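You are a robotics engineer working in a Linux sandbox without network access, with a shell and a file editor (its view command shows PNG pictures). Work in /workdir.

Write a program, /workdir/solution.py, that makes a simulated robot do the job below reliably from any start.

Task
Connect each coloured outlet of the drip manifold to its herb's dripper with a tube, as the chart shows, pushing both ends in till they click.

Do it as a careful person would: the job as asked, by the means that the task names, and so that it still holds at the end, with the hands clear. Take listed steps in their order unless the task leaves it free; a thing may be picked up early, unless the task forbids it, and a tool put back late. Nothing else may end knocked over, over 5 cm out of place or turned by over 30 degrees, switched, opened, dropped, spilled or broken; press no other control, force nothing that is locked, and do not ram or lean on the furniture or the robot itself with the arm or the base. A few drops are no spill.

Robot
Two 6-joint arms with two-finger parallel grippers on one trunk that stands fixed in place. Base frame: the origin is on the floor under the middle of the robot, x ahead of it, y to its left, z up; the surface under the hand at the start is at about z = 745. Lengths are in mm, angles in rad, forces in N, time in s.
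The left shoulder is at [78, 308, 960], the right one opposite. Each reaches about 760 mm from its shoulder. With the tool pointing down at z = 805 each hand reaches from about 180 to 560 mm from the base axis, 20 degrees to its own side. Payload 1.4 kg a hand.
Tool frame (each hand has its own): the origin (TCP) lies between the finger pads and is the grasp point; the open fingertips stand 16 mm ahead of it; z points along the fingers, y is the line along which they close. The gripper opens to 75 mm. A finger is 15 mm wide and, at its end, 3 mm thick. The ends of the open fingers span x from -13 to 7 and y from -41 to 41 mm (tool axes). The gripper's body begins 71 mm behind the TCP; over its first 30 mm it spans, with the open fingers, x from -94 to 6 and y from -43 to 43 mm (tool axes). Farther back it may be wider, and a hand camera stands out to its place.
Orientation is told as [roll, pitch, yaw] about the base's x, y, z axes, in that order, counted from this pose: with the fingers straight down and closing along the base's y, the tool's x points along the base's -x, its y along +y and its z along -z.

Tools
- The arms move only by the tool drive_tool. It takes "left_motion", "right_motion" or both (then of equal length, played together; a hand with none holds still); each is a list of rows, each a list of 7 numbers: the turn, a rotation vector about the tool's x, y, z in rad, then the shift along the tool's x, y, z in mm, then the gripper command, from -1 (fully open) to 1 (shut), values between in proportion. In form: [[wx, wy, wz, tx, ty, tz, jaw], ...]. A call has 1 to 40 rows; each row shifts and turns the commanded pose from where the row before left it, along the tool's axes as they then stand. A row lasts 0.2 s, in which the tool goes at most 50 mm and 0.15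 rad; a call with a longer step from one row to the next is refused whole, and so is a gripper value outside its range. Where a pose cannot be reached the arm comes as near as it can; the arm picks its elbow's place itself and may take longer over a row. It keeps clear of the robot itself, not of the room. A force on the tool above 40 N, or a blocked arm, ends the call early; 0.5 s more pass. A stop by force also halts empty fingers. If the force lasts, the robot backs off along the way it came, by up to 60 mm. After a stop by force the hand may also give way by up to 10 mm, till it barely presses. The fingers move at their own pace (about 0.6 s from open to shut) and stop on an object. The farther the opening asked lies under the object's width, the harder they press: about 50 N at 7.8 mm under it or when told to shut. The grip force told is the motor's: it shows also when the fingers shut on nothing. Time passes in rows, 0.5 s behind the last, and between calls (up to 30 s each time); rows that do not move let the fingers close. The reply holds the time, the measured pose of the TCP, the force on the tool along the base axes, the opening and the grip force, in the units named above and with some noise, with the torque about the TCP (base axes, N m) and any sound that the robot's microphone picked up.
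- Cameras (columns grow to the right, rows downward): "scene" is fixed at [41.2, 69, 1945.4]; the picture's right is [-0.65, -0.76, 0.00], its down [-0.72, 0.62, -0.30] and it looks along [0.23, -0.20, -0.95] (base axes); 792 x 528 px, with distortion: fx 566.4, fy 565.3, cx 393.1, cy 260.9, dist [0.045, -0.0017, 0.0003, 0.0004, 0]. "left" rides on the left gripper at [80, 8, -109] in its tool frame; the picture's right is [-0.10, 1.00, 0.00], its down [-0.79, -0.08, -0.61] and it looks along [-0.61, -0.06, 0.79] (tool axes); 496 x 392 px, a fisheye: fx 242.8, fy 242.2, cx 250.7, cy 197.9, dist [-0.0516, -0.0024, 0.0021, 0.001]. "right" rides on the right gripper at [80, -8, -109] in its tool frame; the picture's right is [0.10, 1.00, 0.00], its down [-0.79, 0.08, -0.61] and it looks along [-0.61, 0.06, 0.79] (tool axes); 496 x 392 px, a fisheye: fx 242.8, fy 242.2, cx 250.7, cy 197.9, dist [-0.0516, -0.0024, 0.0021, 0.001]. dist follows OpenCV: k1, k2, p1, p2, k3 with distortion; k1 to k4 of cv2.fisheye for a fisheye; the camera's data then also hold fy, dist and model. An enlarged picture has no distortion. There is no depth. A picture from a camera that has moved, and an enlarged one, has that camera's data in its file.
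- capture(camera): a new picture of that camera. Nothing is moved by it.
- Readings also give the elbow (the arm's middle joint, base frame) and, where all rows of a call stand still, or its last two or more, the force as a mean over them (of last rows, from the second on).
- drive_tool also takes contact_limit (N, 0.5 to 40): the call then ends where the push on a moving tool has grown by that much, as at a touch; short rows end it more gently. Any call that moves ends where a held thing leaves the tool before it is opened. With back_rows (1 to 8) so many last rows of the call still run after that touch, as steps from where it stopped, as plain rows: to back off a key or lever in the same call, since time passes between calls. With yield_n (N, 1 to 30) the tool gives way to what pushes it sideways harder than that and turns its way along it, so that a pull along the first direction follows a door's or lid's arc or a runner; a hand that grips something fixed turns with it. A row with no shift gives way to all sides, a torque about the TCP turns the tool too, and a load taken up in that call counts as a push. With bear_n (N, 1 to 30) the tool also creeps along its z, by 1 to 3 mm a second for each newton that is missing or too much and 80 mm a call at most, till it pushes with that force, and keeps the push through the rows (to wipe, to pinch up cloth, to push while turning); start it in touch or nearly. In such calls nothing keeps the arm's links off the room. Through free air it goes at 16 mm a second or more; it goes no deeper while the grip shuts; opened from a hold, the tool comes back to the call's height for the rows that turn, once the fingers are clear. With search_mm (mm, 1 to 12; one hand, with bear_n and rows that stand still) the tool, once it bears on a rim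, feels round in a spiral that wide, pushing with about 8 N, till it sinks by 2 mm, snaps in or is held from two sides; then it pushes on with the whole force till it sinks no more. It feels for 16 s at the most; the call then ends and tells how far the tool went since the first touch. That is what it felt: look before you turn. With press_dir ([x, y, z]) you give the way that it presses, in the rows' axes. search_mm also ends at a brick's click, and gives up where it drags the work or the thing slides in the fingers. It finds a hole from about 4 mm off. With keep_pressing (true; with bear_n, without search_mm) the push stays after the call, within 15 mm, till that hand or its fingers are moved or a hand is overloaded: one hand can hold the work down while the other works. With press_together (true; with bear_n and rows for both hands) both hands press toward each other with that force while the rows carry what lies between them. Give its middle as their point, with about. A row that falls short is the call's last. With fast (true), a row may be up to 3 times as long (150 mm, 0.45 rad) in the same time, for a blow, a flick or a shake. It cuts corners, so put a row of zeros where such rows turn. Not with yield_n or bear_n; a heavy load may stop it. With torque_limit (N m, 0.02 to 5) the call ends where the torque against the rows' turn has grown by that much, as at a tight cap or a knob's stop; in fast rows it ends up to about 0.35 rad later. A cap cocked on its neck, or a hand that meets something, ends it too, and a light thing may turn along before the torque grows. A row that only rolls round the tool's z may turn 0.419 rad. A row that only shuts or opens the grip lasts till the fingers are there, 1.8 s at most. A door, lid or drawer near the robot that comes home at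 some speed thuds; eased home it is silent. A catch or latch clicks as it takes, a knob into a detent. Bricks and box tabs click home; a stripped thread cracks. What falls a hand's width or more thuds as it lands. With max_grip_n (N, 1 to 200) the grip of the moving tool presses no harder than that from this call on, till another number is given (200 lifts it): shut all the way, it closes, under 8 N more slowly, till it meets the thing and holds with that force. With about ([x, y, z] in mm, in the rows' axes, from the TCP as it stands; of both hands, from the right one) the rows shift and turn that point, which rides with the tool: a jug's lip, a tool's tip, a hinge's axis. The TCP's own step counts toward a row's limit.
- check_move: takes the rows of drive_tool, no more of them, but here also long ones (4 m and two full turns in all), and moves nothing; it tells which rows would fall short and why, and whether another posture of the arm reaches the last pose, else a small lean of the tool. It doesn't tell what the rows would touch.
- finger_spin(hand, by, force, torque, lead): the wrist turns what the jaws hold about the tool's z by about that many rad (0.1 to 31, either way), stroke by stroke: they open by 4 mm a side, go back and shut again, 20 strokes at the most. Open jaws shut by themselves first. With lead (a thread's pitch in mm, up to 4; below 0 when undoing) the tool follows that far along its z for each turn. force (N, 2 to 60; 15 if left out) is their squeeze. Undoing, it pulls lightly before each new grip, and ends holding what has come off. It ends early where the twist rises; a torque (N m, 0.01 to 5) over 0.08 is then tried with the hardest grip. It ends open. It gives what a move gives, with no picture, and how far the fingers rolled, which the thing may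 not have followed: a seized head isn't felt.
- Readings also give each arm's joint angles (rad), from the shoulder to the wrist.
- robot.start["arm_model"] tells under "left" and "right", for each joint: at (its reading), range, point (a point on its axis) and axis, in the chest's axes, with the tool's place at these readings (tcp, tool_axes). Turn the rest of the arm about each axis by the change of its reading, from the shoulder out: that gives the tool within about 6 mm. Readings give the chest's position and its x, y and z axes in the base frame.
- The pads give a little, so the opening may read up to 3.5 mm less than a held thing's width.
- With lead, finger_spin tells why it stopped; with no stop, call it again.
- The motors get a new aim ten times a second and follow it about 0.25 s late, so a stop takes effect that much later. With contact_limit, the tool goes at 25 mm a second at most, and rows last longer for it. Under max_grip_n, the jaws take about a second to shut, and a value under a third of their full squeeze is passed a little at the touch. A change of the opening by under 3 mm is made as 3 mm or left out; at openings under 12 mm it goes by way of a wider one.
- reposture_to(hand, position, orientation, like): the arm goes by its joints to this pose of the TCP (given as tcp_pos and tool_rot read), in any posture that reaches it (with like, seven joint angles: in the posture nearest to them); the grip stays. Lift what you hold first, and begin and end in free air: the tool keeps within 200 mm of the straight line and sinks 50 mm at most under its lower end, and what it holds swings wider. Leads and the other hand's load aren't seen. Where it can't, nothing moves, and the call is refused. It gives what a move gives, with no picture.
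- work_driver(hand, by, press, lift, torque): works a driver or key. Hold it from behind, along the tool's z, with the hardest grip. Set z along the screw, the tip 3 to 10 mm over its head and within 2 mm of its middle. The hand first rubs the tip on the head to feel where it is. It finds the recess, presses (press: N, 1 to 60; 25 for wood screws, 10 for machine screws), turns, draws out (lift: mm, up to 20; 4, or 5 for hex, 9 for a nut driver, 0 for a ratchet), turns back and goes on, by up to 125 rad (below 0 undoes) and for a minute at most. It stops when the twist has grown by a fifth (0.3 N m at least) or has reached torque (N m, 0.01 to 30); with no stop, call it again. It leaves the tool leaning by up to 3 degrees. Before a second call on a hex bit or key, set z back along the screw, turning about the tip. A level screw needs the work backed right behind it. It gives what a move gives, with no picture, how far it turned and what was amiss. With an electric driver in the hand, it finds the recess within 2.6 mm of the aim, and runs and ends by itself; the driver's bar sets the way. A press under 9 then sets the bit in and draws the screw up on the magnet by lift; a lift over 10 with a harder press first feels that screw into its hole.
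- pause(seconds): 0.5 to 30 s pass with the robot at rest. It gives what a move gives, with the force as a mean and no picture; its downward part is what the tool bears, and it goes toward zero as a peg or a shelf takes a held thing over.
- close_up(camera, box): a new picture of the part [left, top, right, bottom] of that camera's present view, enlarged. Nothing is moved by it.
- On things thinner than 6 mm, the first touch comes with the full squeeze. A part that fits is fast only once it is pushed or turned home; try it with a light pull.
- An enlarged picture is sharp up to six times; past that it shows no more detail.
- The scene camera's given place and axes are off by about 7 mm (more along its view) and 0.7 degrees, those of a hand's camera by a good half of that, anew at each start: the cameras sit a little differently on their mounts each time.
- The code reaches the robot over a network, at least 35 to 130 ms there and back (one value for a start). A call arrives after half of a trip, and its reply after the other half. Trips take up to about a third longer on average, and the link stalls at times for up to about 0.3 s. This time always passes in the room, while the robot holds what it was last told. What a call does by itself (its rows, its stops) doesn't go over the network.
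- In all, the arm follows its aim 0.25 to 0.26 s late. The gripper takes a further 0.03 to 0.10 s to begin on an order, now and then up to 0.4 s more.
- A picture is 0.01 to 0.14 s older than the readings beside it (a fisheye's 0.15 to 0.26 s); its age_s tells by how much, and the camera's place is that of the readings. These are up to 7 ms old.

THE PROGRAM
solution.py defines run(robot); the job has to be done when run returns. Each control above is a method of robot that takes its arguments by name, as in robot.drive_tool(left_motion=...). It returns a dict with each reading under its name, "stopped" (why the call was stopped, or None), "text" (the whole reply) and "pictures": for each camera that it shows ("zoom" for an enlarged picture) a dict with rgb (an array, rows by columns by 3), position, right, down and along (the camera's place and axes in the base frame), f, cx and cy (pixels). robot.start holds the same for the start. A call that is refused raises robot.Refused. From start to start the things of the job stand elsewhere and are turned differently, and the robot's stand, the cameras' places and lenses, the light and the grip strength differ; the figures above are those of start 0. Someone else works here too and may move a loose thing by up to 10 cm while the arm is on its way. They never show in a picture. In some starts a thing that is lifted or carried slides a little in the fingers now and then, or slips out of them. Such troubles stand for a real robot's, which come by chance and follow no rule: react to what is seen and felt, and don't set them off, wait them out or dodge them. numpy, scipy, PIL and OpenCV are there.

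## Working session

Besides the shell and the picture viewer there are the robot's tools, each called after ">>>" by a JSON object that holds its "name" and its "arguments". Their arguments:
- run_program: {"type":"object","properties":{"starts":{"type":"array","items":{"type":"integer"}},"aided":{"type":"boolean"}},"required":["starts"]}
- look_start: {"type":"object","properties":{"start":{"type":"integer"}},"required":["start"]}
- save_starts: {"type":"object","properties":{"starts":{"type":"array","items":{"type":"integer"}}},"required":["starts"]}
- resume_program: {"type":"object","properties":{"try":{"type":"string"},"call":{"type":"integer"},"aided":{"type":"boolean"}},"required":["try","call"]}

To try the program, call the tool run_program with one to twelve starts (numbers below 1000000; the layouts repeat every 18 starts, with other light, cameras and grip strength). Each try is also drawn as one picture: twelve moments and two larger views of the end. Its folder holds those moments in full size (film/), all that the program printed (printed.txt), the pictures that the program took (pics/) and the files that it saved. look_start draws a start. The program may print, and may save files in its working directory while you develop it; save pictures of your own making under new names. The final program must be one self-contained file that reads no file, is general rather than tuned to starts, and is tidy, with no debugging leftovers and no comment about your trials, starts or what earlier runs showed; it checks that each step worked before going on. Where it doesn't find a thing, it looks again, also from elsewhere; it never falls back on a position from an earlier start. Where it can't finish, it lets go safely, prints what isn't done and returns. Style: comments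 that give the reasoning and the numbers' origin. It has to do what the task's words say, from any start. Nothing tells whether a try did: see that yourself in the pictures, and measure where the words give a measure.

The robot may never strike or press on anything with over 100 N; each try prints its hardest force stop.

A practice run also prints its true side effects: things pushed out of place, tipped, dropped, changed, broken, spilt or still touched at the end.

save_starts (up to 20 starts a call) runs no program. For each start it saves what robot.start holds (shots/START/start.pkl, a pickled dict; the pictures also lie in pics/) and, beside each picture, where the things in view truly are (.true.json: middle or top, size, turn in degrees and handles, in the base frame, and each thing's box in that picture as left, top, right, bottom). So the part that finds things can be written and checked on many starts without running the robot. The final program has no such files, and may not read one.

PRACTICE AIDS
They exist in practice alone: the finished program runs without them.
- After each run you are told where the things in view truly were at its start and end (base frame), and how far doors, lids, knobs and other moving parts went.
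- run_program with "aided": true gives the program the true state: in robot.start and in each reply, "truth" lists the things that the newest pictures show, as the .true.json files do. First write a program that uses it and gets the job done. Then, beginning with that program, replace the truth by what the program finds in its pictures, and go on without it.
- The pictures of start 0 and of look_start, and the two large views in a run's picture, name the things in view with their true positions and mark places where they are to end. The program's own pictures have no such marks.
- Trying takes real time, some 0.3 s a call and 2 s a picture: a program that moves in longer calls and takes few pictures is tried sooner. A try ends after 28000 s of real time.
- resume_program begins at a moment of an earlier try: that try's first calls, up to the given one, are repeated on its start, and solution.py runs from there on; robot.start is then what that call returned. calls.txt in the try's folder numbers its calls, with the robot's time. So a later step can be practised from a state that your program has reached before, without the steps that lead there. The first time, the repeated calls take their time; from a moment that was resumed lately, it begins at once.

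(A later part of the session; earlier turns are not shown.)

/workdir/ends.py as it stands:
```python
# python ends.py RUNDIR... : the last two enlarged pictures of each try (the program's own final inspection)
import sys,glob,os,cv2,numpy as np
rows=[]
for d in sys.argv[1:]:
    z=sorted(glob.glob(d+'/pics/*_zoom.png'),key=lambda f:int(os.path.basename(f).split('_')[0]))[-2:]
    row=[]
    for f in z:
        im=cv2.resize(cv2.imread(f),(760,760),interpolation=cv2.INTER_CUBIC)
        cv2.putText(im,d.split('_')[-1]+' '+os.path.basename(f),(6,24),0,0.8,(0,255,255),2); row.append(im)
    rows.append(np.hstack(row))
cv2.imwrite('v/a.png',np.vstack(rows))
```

>>> {"name": "run_program", "arguments": {"starts": [122,123,124,125,126]}}

```text
start 122: the program ran to its end; ended at 2299 s after 1522 calls; force stops 0; side effects: none; picture: runs/054_start122/film.png
truly, at the start (base frame, mm): drip tube middle [396.0, 161.0, 749.0]; tube connector middle [236.0, 166.0, 752.0], turned -92.0 degrees; tube connector middle [556.0, 154.0, 752.0], turned -92.0 degrees; drip tube middle [451.0, -461.0, 749.0]; tube connector middle [290.0, -462.0, 752.0], turned -90.0 degrees; tube connector middle [611.0, -461.0, 752.0], turned -90.0 degrees; drip tube middle [407.0, 219.0, 749.0]; tube connector middle [247.0, 229.0, 752.0], turned -93.0 degrees; tube connector middle [567.0, 210.0, 752.0], turned -93.0 degrees; drip tube middle [338.0, -563.0, 749.0]; tube connector middle [184.0, -608.0, 752.0], turned -78.0 degrees; tube connector middle [488.0, -510.0, 752.0], turned -71.0 degrees; drip tube middle [339.0, 241.0, 749.0]; tube connector middle [179.0, 240.0, 752.0], turned -90.0 degrees; tube connector middle [499.0, 240.0, 752.0], turned -90.0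 degrees; drip tube middle [379.0, -590.0, 751.0]
truly, at the end (base frame, mm): drip tube middle [269.0, -115.0, 848.0]; tube connector middle [229.0, -150.0, 808.0], turned 72.0 degrees; tube connector middle [335.0, -76.0, 855.0], turned 122.0 degrees; drip tube middle [288.0, -320.0, 894.0]; tube connector middle [335.0, -372.0, 855.0], turned 147.0 degrees; tube connector middle [230.0, -262.0, 807.0], turned 108.0 degrees; drip tube middle [307.0, 36.0, 885.0]; tube connector middle [335.0, -2.0, 855.0], turned -41.0 degrees; tube connector middle [230.0, 18.0, 807.0], turned 71.0 degrees; drip tube middle [292.0, -307.0, 896.0]; tube connector middle [335.0, -298.0, 855.0], turned 179.0 degrees; tube connector middle [230.0, -318.0, 807.0], turned 105.0 degrees; drip tube middle [282.0, 19.0, 902.0]; tube connector middle [336.0, 72.0, 855.0], turned -147.0 degrees; tube connector middle [230.0, -38.0, 807.0], turned -84.0 degrees; drip tube middle [286.0, -144.0, 858.0]
Setback with the tube from outlet 4 to dripper 3 (counted from the left): the connector has slid in the fingers
Setback with the tube from outlet 4 to dripper 3 (counted from the left): stopped in row 1 (right hand): the arm was blocked; the commanded pose is now the measured one
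Setback with the tube from outlet 1 to dripper 2 (counted from the left): the connector is not where it was seen
Setback with the tube from outlet 1 to dripper 2 (counted from the left): the hand does not get down to the connector
Done: the tube from outlet 1 to dripper 2 (counted from the left)
Done: the tube from outlet 2 to dripper 1 (counted from the left)
Done: the tube from outlet 3 to dripper 5 (counted from the left)
Done: the tube from outlet 4 to dripper 3 (counted from the left)
Done: the tube from outlet 5 to dripper 4 (counted from the left)
Done: the tube from outlet 6 to dripper 7 (counted from the left)
Done: the tube from outlet 7 to dripper 6 (counted from the left)

start 123: the program ran to its end; ended at 1308 s after 900 calls; force stops 0; side effects: none; picture: runs/054_start123/film.png
truly, at the start (base frame, mm): drip tube middle [422.0, 290.0, 749.0]; tube connector middle [264.0, 266.0, 752.0], turned -82.0 degrees; tube connector middle [581.0, 313.0, 752.0], turned -82.0 degrees; drip tube middle [521.0, -321.0, 750.0]; tube connector middle [363.0, -299.0, 752.0], turned -97.0 degrees; drip tube middle [484.0, 341.0, 749.0]; tube connector middle [324.0, 340.0, 752.0], turned -89.0 degrees; tube connector middle [644.0, 343.0, 752.0], turned -89.0 degrees; drip tube middle [464.0, -329.0, 749.0]; tube connector middle [305.0, -349.0, 752.0], turned -83.0 degrees; drip tube middle [432.0, 389.0, 749.0]; tube connector middle [272.0, 398.0, 752.0], turned -93.0 degrees; tube connector middle [592.0, 379.0, 752.0], turned -93.0 degrees; drip tube middle [549.0, -398.0, 749.0]; tube connector middle [390.0, -413.0, 752.0], turned -85.0 degrees; drip tube middle [453.0, 434.0, 749.0]
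truly, at the end (base frame, mm): drip tube middle [368.0, 182.0, 902.0]; tube connector middle [435.0, 222.0, 855.0], turned -9.0 degrees; tube connector middle [330.0, 112.0, 807.0], turned 139.0 degrees; drip tube middle [366.0, -188.0, 894.0]; tube connector middle [435.0, -222.0, 855.0], turned 166.0 degrees; tube connector middle [330.0, -112.0, 807.0], turned 62.0 degrees; drip tube middle [389.0, 6.0, 879.0]; tube connector middle [330.0, -56.0, 807.0], turned 136.0 degrees; tube connector middle [435.0, 0.0, 855.0], turned 110.0 degrees; drip tube middle [373.0, 5.0, 861.0]; tube connector middle [330.0, 55.0, 807.0], turned 59.0 degrees; tube connector middle [435.0, -74.0, 855.0], turned 47.0 degrees; drip tube middle [374.0, 71.0, 870.0]; tube connector middle [330.0, 0.0, 807.0], turned 131.0 degrees; tube connector middle [435.0, 74.0, 855.0], turned 93.0 degrees; drip tube middle [378.0, -150.0, 913.0]
Done: the tube from outlet 1 to dripper 2 (counted from the left)
Done: the tube from outlet 2 to dripper 1 (counted from the left)
Done: the tube from outlet 3 to dripper 5 (counted from the left)
Done: the tube from outlet 4 to dripper 3 (counted from the left)
Done: the tube from outlet 5 to dripper 4 (counted from the left)
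Done: the tube from outlet 6 to dripper 7 (counted from the left)
Done: the tube from outlet 7 to dripper 6 (counted from the left)

start 124: the program ran to its end; ended at 1701 s after 1121 calls; force stops 0; side effects: none; picture: runs/054_start124/film.png
truly, at the start (base frame, mm): drip tube middle [465.0, 201.0, 749.0]; tube connector middle [311.0, 165.0, 752.0], turned -66.0 degrees; tube connector middle [624.0, 204.0, 752.0], turned -95.0 degrees; drip tube middle [478.0, -479.0, 749.0]; tube connector middle [318.0, -489.0, 752.0], turned -87.0 degrees; tube connector middle [638.0, -470.0, 752.0], turned -87.0 degrees; drip tube middle [389.0, 193.0, 751.0]; tube connector middle [231.0, 173.0, 752.0], turned -87.0 degrees; tube connector middle [544.0, 230.0, 753.0], turned -76.0 degrees; drip tube middle [420.0, -449.0, 749.0]; tube connector middle [260.0, -441.0, 752.0], turned -93.0 degrees; tube connector middle [580.0, -458.0, 752.0], turned -93.0 degrees; drip tube middle [453.0, 251.0, 749.0]; tube connector middle [294.0, 231.0, 752.0], turned -83.0 degrees; tube connector middle [612.0, 269.0, 752.0], turned -84.0 degrees; drip tube middle [380.0, -524.0, 749.0]
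truly, at the end (base frame, mm): drip tube middle [318.0, -123.0, 857.0]; tube connector middle [280.0, -150.0, 807.0], turned -2.0 degrees; tube connector middle [384.0, -76.0, 855.0], turned 124.0 degrees; drip tube middle [330.0, -329.0, 904.0]; tube connector middle [385.0, -298.0, 855.0], turned 169.0 degrees; tube connector middle [280.0, -318.0, 807.0], turned 164.0 degrees; drip tube middle [322.0, 47.0, 880.0]; tube connector middle [385.0, 72.0, 855.0], turned 74.0 degrees; tube connector middle [280.0, -38.0, 807.0], turned -7.0 degrees; drip tube middle [315.0, -338.0, 897.0]; tube connector middle [385.0, -372.0, 855.0], turned 160.0 degrees; tube connector middle [280.0, -263.0, 807.0], turned 57.0 degrees; drip tube middle [330.0, -201.0, 880.0]; tube connector middle [280.0, -206.0, 807.0], turned 15.0 degrees; tube connector middle [384.0, -150.0, 855.0], turned 132.0 degrees; drip tube middle [317.0, -136.0, 845.0]
Setback with the tube from outlet 3 to dripper 5 (counted from the left): the fingers get no good hold
Setback with the tube from outlet 2 to dripper 1 (counted from the left): the connector is not where it was seen
Setback with the tube from outlet 2 to dripper 1 (counted from the left): the connector has slid in the fingers
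Done: the tube from outlet 1 to dripper 2 (counted from the left)
Done: the tube from outlet 2 to dripper 1 (counted from the left)
Done: the tube from outlet 3 to dripper 5 (counted from the left)
Done: the tube from outlet 4 to dripper 3 (counted from the left)
Done: the tube from outlet 5 to dripper 4 (counted from the left)
Done: the tube from outlet 6 to dripper 7 (counted from the left)
Done: the tube from outlet 7 to dripper 6 (counted from the left)

start 125: the program ran to its end; ended at 1627 s after 1128 calls; force stops 0; side effects: none; picture: runs/054_start125/film.png
truly, at the start (base frame, mm): drip tube middle [459.0, 156.0, 749.0]; tube connector middle [299.0, 159.0, 752.0], turned -91.0 degrees; tube connector middle [619.0, 152.0, 752.0], turned -91.0 degrees; drip tube middle [424.0, -434.0, 749.0]; tube connector middle [264.0, -440.0, 752.0], turned -88.0 degrees; tube connector middle [584.0, -428.0, 752.0], turned -88.0 degrees; drip tube middle [394.0, 196.0, 749.0]; tube connector middle [234.0, 198.0, 752.0], turned -90.0 degrees; tube connector middle [554.0, 195.0, 752.0], turned -90.0 degrees; drip tube middle [374.0, -511.0, 749.0]; tube connector middle [215.0, -518.0, 752.0], turned -87.0 degrees; tube connector middle [534.0, -503.0, 752.0], turned -87.0 degrees; drip tube middle [472.0, 222.0, 749.0]; tube connector middle [314.0, 246.0, 752.0], turned -99.0 degrees; tube connector middle [630.0, 196.0, 752.0], turned -99.0 degrees; drip tube middle [407.0, -573.0, 749.0]
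truly, at the end (base frame, mm): drip tube middle [328.0, 12.0, 913.0]; tube connector middle [280.0, 18.0, 807.0], turned -41.0 degrees; tube connector middle [385.0, -2.0, 855.0], turned -34.0 degrees; drip tube middle [319.0, -337.0, 895.0]; tube connector middle [385.0, -372.0, 855.0], turned 180.0 degrees; tube connector middle [280.0, -262.0, 807.0], turned 44.0 degrees; drip tube middle [318.0, 41.0, 896.0]; tube connector middle [385.0, 72.0, 855.0], turned -2.0 degrees; tube connector middle [280.0, -38.0, 807.0], turned 153.0 degrees; drip tube middle [325.0, -133.0, 848.0]; tube connector middle [280.0, -95.0, 807.0], turned 18.0 degrees; tube connector middle [384.0, -224.0, 856.0], turned 38.0 degrees; drip tube middle [326.0, -195.0, 861.0]; tube connector middle [280.0, -206.0, 807.0], turned 32.0 degrees; tube connector middle [385.0, -150.0, 855.0], turned 167.0 degrees; drip tube middle [333.0, -328.0, 907.0]
Setback with the tube from outlet 5 to dripper 4 (counted from the left): a pose is out of reach
Setback with the tube from outlet 5 to dripper 4 (counted from the left): the arm fell short
Setback with the tube from outlet 5 to dripper 4 (counted from the left): a pose is out of reach
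Setback with the tube from outlet 4 to dripper 3 (counted from the left): the connector is not where it was seen
Done: the tube from outlet 1 to dripper 2 (counted from the left)
Done: the tube from outlet 2 to dripper 1 (counted from the left)
Done: the tube from outlet 3 to dripper 5 (counted from the left)
Done: the tube from outlet 4 to dripper 3 (counted from the left)
Done: the tube from outlet 5 to dripper 4 (counted from the left)
Done: the tube from outlet 6 to dripper 7 (counted from the left)
Done: the tube from outlet 7 to dripper 6 (counted from the left)

start 126: the program ran to its end; ended at 1735 s after 1196 calls; force stops 0; side effects: none; picture: runs/054_start126/film.png
truly, at the start (base frame, mm): drip tube middle [465.0, 140.0, 749.0]; tube connector middle [311.0, 96.0, 752.0], turned -74.0 degrees; tube connector middle [619.0, 182.0, 752.0], turned -75.0 degrees; drip tube middle [449.0, -487.0, 749.0]; tube connector middle [289.0, -492.0, 752.0], turned -88.0 degrees; tube connector middle [609.0, -481.0, 752.0], turned -88.0 degrees; drip tube middle [371.0, 148.0, 749.0]; tube connector middle [212.0, 133.0, 752.0], turned -85.0 degrees; tube connector middle [528.0, 179.0, 752.0], turned -77.0 degrees; drip tube middle [449.0, -537.0, 749.0]; tube connector middle [290.0, -554.0, 752.0], turned -84.0 degrees; tube connector middle [609.0, -520.0, 752.0], turned -84.0 degrees; drip tube middle [478.0, 215.0, 749.0]; tube connector middle [318.0, 202.0, 752.0], turned -85.0 degrees; tube connector middle [637.0, 227.0, 752.0], turned -85.0 degrees; drip tube middle [446.0, -629.0, 749.0]
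truly, at the end (base frame, mm): drip tube middle [346.0, -11.0, 889.0]; tube connector middle [385.0, -53.0, 855.0], turned -22.0 degrees; tube connector middle [280.0, -32.0, 807.0], turned 94.0 degrees; drip tube middle [313.0, -388.0, 892.0]; tube connector middle [385.0, -422.0, 855.0], turned 137.0 degrees; tube connector middle [280.0, -312.0, 807.0], turned 38.0 degrees; drip tube middle [311.0, -233.0, 850.0]; tube connector middle [280.0, -256.0, 807.0], turned 54.0 degrees; tube connector middle [385.0, -200.0, 855.0], turned 128.0 degrees; drip tube middle [327.0, -188.0, 866.0]; tube connector middle [280.0, -145.0, 807.0], turned 13.0 degrees; tube connector middle [385.0, -274.0, 856.0], turned 27.0 degrees; drip tube middle [322.0, -173.0, 859.0]; tube connector middle [384.0, -126.0, 855.0], turned 129.0 degrees; tube connector middle [280.0, -199.0, 807.0], turned 27.0 degrees; drip tube middle [337.0, -380.0, 904.0]
Setback with the tube from outlet 5 to dripper 4 (counted from the left): stopped in row 3 (left hand): the held thing left the tool; the commanded pose is now the measured one
Setback with the tube from outlet 4 to dripper 3 (counted from the left): the fingers get no good hold
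Setback with the tube from outlet 2 to dripper 1 (counted from the left): the connector is not where it was seen
Done: the tube from outlet 1 to dripper 2 (counted from the left)
Done: the tube from outlet 2 to dripper 1 (counted from the left)
Done: the tube from outlet 3 to dripper 5 (counted from the left)
Done: the tube from outlet 4 to dripper 3 (counted from the left)
Done: the tube from outlet 5 to dripper 4 (counted from the left)
Done: the tube from outlet 6 to dripper 7 (counted from the left)
Done: the tube from outlet 7 to dripper 6 (counted from the left)
```

```bash
cd /workdir; for d in runs/054_*; do echo $d; cat $d/printed.txt; done
```

```text
runs/054_start122
Setback with the tube from outlet 4 to dripper 3 (counted from the left): the connector has slid in the fingers
Setback with the tube from outlet 4 to dripper 3 (counted from the left): stopped in row 1 (right hand): the arm was blocked; the commanded pose is now the measured one
Setback with the tube from outlet 1 to dripper 2 (counted from the left): the connector is not where it was seen
Setback with the tube from outlet 1 to dripper 2 (counted from the left): the hand does not get down to the connector
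Done: the tube from outlet 1 to dripper 2 (counted from the left)
Done: the tube from outlet 2 to dripper 1 (counted from the left)
Done: the tube from outlet 3 to dripper 5 (counted from the left)
Done: the tube from outlet 4 to dripper 3 (counted from the left)
Done: the tube from outlet 5 to dripper 4 (counted from the left)
Done: the tube from outlet 6 to dripper 7 (counted from the left)
Done: the tube from outlet 7 to dripper 6 (counted from the left)
runs/054_start123
Done: the tube from outlet 1 to dripper 2 (counted from the left)
Done: the tube from outlet 2 to dripper 1 (counted from the left)
Done: the tube from outlet 3 to dripper 5 (counted from the left)
Done: the tube from outlet 4 to dripper 3 (counted from the left)
Done: the tube from outlet 5 to dripper 4 (counted from the left)
Done: the tube from outlet 6 to dripper 7 (counted from the left)
Done: the tube from outlet 7 to dripper 6 (counted from the left)
runs/054_start124
Setback with the tube from outlet 3 to dripper 5 (counted from the left): the fingers get no good hold
Setback with the tube from outlet 2 to dripper 1 (counted from the left): the connector is not where it was seen
Setback with the tube from outlet 2 to dripper 1 (counted from the left): the connector has slid in the fingers
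Done: the tube from outlet 1 to dripper 2 (counted from the left)
Done: the tube from outlet 2 to dripper 1 (counted from the left)
Done: the tube from outlet 3 to dripper 5 (counted from the left)
Done: the tube from outlet 4 to dripper 3 (counted from the left)
Done: the tube from outlet 5 to dripper 4 (counted from the left)
Done: the tube from outlet 6 to dripper 7 (counted from the left)
Done: the tube from outlet 7 to dripper 6 (counted from the left)
runs/054_start125
Setback with the tube from outlet 5 to dripper 4 (counted from the left): a pose is out of reach
Setback with the tube from outlet 5 to dripper 4 (counted from the left): the arm fell short
Setback with the tube from outlet 5 to dripper 4 (counted from the left): a pose is out of reach
Setback with the tube from outlet 4 to dripper 3 (counted from the left): the connector is not where it was seen
Done: the tube from outlet 1 to dripper 2 (counted from the left)
Done: the tube from outlet 2 to dripper 1 (counted from the left)
Done: the tube from outlet 3 to dripper 5 (counted from the left)
Done: the tube from outlet 4 to dripper 3 (counted from the left)
Done: the tube from outlet 5 to dripper 4 (counted from the left)
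Done: the tube from outlet 6 to dripper 7 (counted from the left)
Done: the tube from outlet 7 to dripper 6 (counted from the left)
runs/054_start126
Setback with the tube from outlet 5 to dripper 4 (counted from the left): stopped in row 3 (left hand): the held thing left the tool; the commanded pose is now the measured one
Setback with the tube from outlet 4 to dripper 3 (counted from the left): the fingers get no good hold
Setback with the tube from outlet 2 to dripper 1 (counted from the left): the connector is not where it was seen
Done: the tube from outlet 1 to dripper 2 (counted from the left)
Done: the tube from outlet 2 to dripper 1 (counted from the left)
Done: the tube from outlet 3 to dripper 5 (counted from the left)
Done: the tube from outlet 4 to dripper 3 (counted from the left)
Done: the tube from outlet 5 to dripper 4 (counted from the left)
Done: the tube from outlet 6 to dripper 7 (counted from the left)
Done: the tube from outlet 7 to dripper 6 (counted from the left)
```

```bash
cd /workdir; python ends.py runs/054_start122 runs/054_start123 runs/054_start124; cp v/a.png v/e1.png; python ends.py runs/054_start125 runs/054_start126; cp v/a.png v/e2.png; cmp solution.py runs/054_start126/solution.py && echo same; grep -nE "#dbg|open\(|pickle|truth" solution.py; for s in 117 118 119 120 121; do echo "== $s"; grep -v '^Done' runs/052_start$s/printed.txt | cut -c1-170; done; for d in runs/052_start11[789] runs/052_start12? runs/054_*; do echo $d thuds $(grep -ci thud $d/calls.txt) left $(grep -c 'left the tool' $d/calls.txt) blocked $(grep -c 'was blocked' $d/calls.txt); done; tail -2 runs/054_start126/calls.txt | cut -c1-200
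```

```text
same
== 117
Setback with the tube from outlet 1 to dripper 2 (counted from the left): the connector has slid in the fingers
== 118
== 119
Setback with the tube from outlet 7 to dripper 6 (counted from the left): stopped in row 4 (right hand): the arm was blocked (hand on something outside); the commanded po
Setback with the tube from outlet 4 to dripper 3 (counted from the left): the connector is not in the hand
Setback with the tube from outlet 4 to dripper 3 (counted from the left): this connector belongs to another tube
Setback with the tube from outlet 4 to dripper 3 (counted from the left): this connector belongs to another tube
Setback with the tube from outlet 4 to dripper 3 (counted from the left): the fingers get no good hold
Setback with the tube from outlet 2 to dripper 1 (counted from the left): the connector cannot be reached
Setback with the tube from outlet 2 to dripper 1 (counted from the left): the connector has slid in the fingers
Setback with the tube from outlet 2 to dripper 1 (counted from the left): stopped in row 22 (left hand): the force on the tool passed its limit at 40 N (the readings are 
Setback with the tube from outlet 2 to dripper 1 (counted from the left): the connector is not where it was seen
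Setback with the tube from outlet 2 to dripper 1 (counted from the left): the connector cannot be reached
Setback with the tube from outlet 2 to dripper 1 (counted from the left): the connector is not where it was seen
Setback with the tube from outlet 2 to dripper 1 (counted from the left): the connector is not where it was seen
Setback with the tube from outlet 2 to dripper 1 (counted from the left): the connector is not where it was seen
Setback with the tube from outlet 2 to dripper 1 (counted from the left): the connector cannot be reached
Setback with the tube from outlet 2 to dripper 1 (counted from the left): the connector is not where it was seen
Setback with the tube from outlet 2 to dripper 1 (counted from the left): the connector is not where it was seen
Setback with the tube from outlet 2 to dripper 1 (counted from the left): the connector is not where it was seen
Setback with the tube from outlet 2 to dripper 1 (counted from the left): the connector cannot be reached
Setback with the tube from outlet 2 to dripper 1 (counted from the left): the connector is not where it was seen
Not done: the tube from outlet 2 to dripper 1 (counted from the left)
== 120
Setback with the tube from outlet 4 to dripper 3 (counted from the left): the connector has slid in the fingers
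Setback with the tube from outlet 4 to dripper 3 (counted from the left): the connector has slid in the fingers
Setback with the tube from outlet 4 to dripper 3 (counted from the left): the connector has slid in the fingers
Setback with the tube from outlet 4 to dripper 3 (counted from the left): the fingers get no good hold
Setback with the tube from outlet 2 to dripper 1 (counted from the left): the connector has slid in the fingers
== 121
Setback with the tube from outlet 4 to dripper 3 (counted from the left): the connector is not in the hand
Setback with the tube from outlet 4 to dripper 3 (counted from the left): the hand does not get down to the connector
runs/052_start117 thuds 0 left 0 blocked 0
runs/052_start118 thuds 0 left 0 blocked 0
runs/052_start119 thuds 0 left 0 blocked 0
runs/052_start120 thuds 0 left 0 blocked 0
runs/052_start121 thuds 0 left 0 blocked 0
runs/054_start122 thuds 0 left 0 blocked 0
runs/054_start123 thuds 0 left 0 blocked 0
runs/054_start124 thuds 0 left 0 blocked 0
runs/054_start125 thuds 0 left 0 blocked 0
runs/054_start126 thuds 0 left 0 blocked 0
1195 1732.2 s close_up
1196 1735.4 s drive_tool
```

View /workdir/v/e1.png

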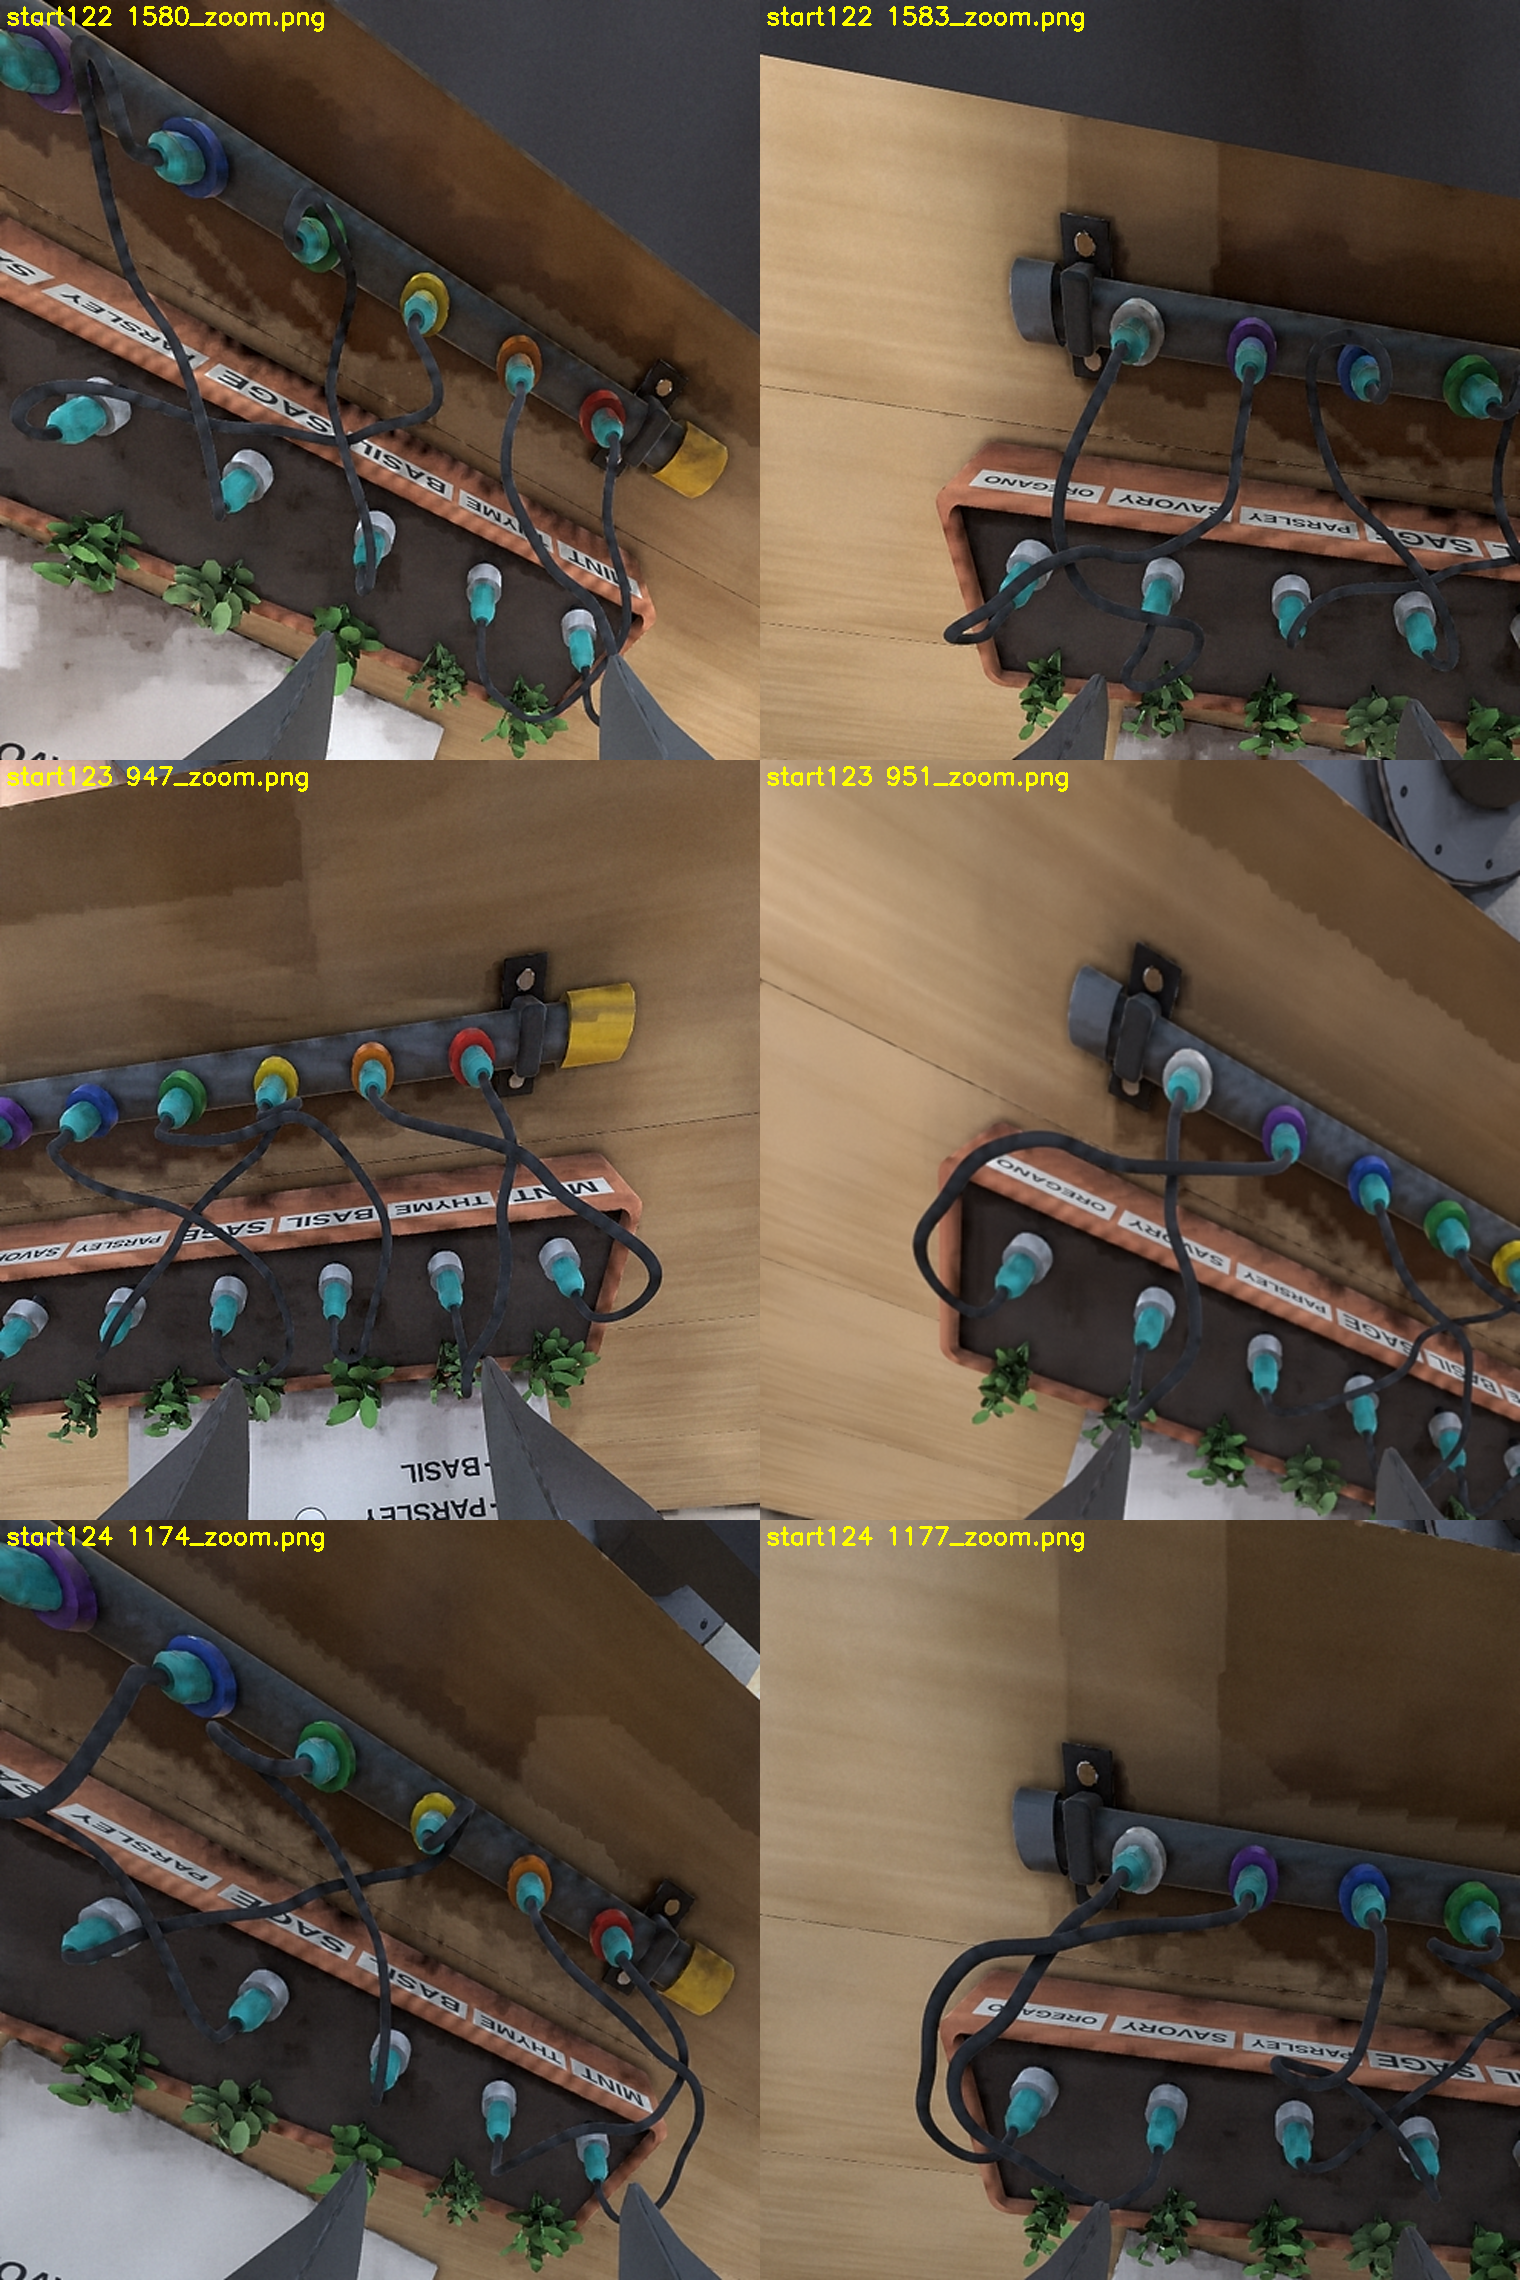

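View /workdir/v/e2.png

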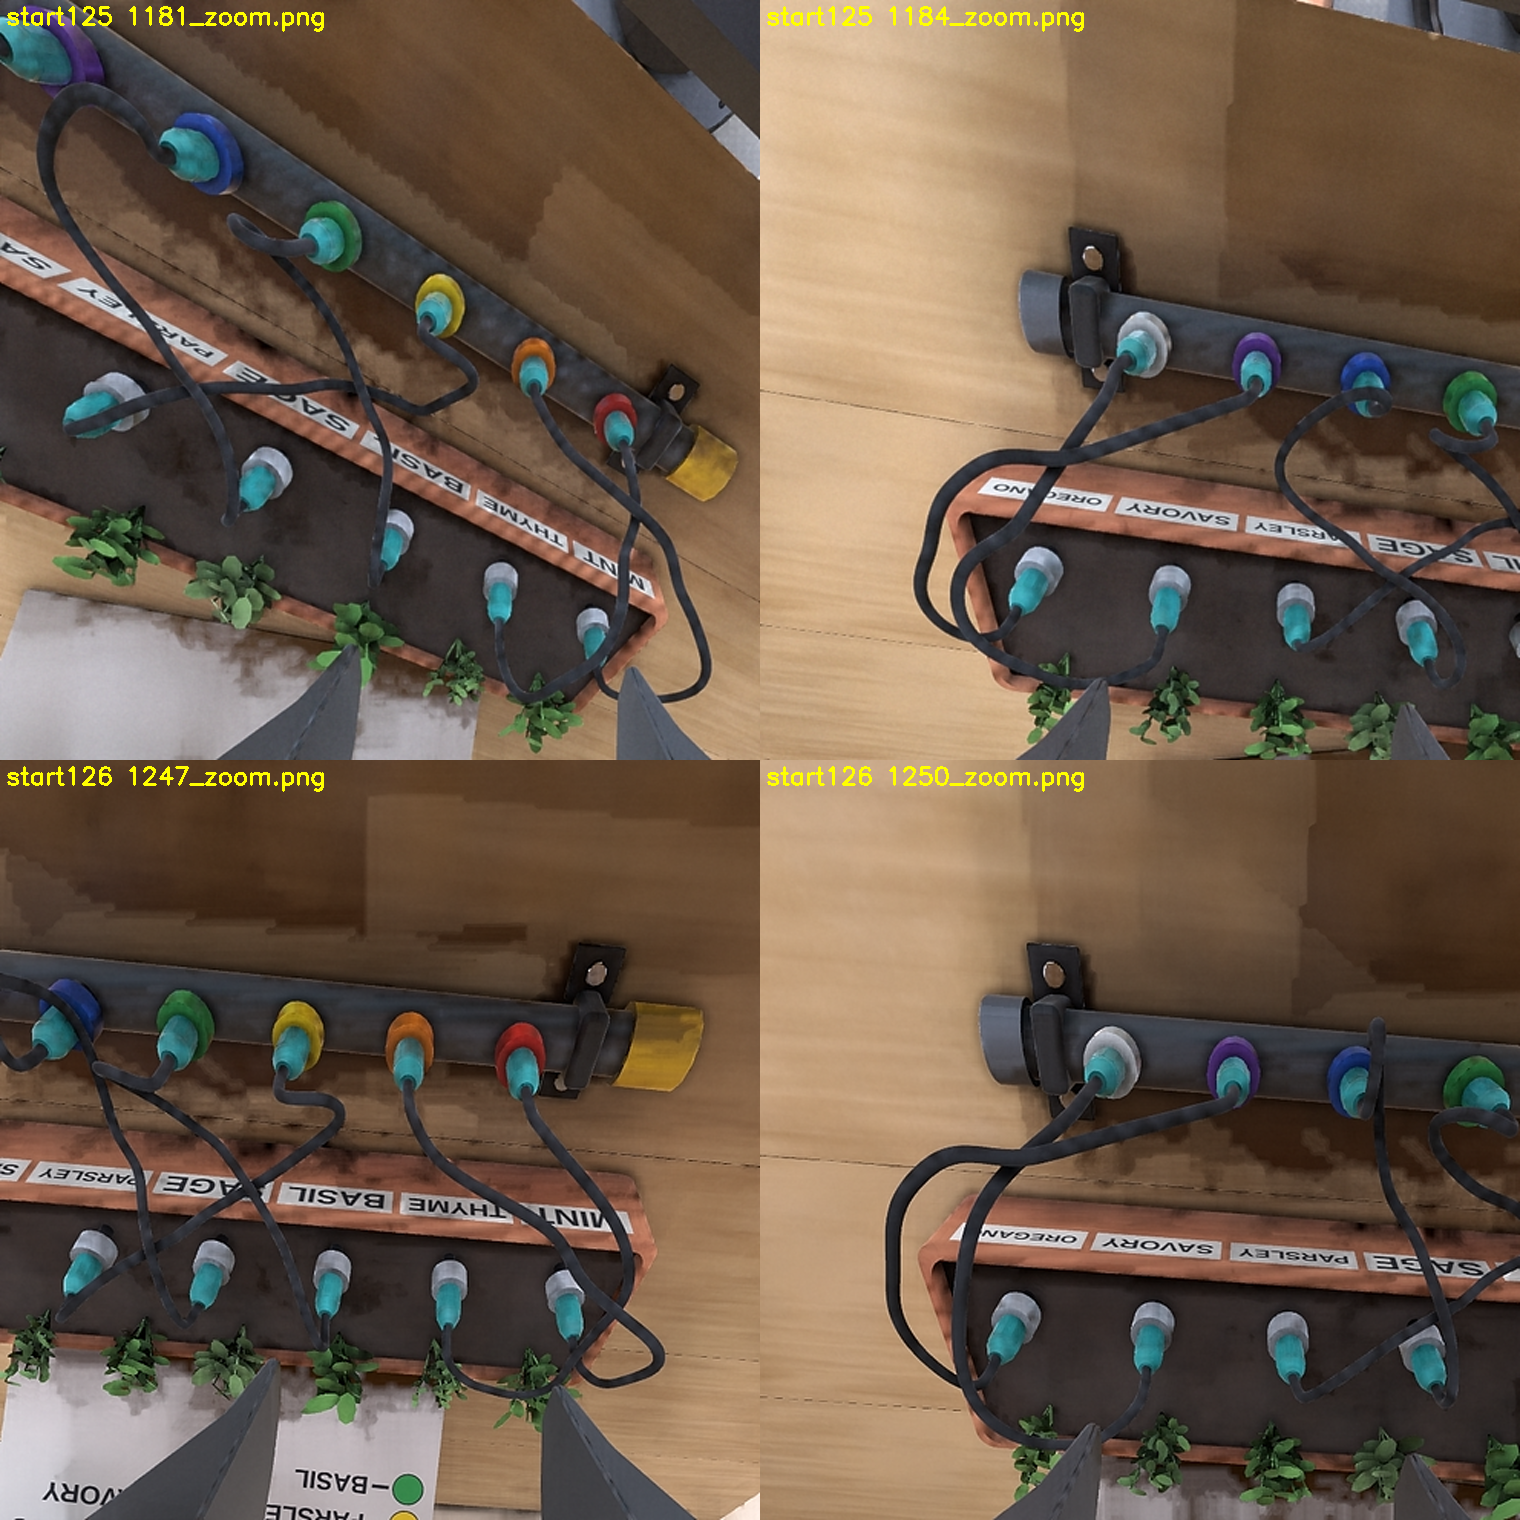

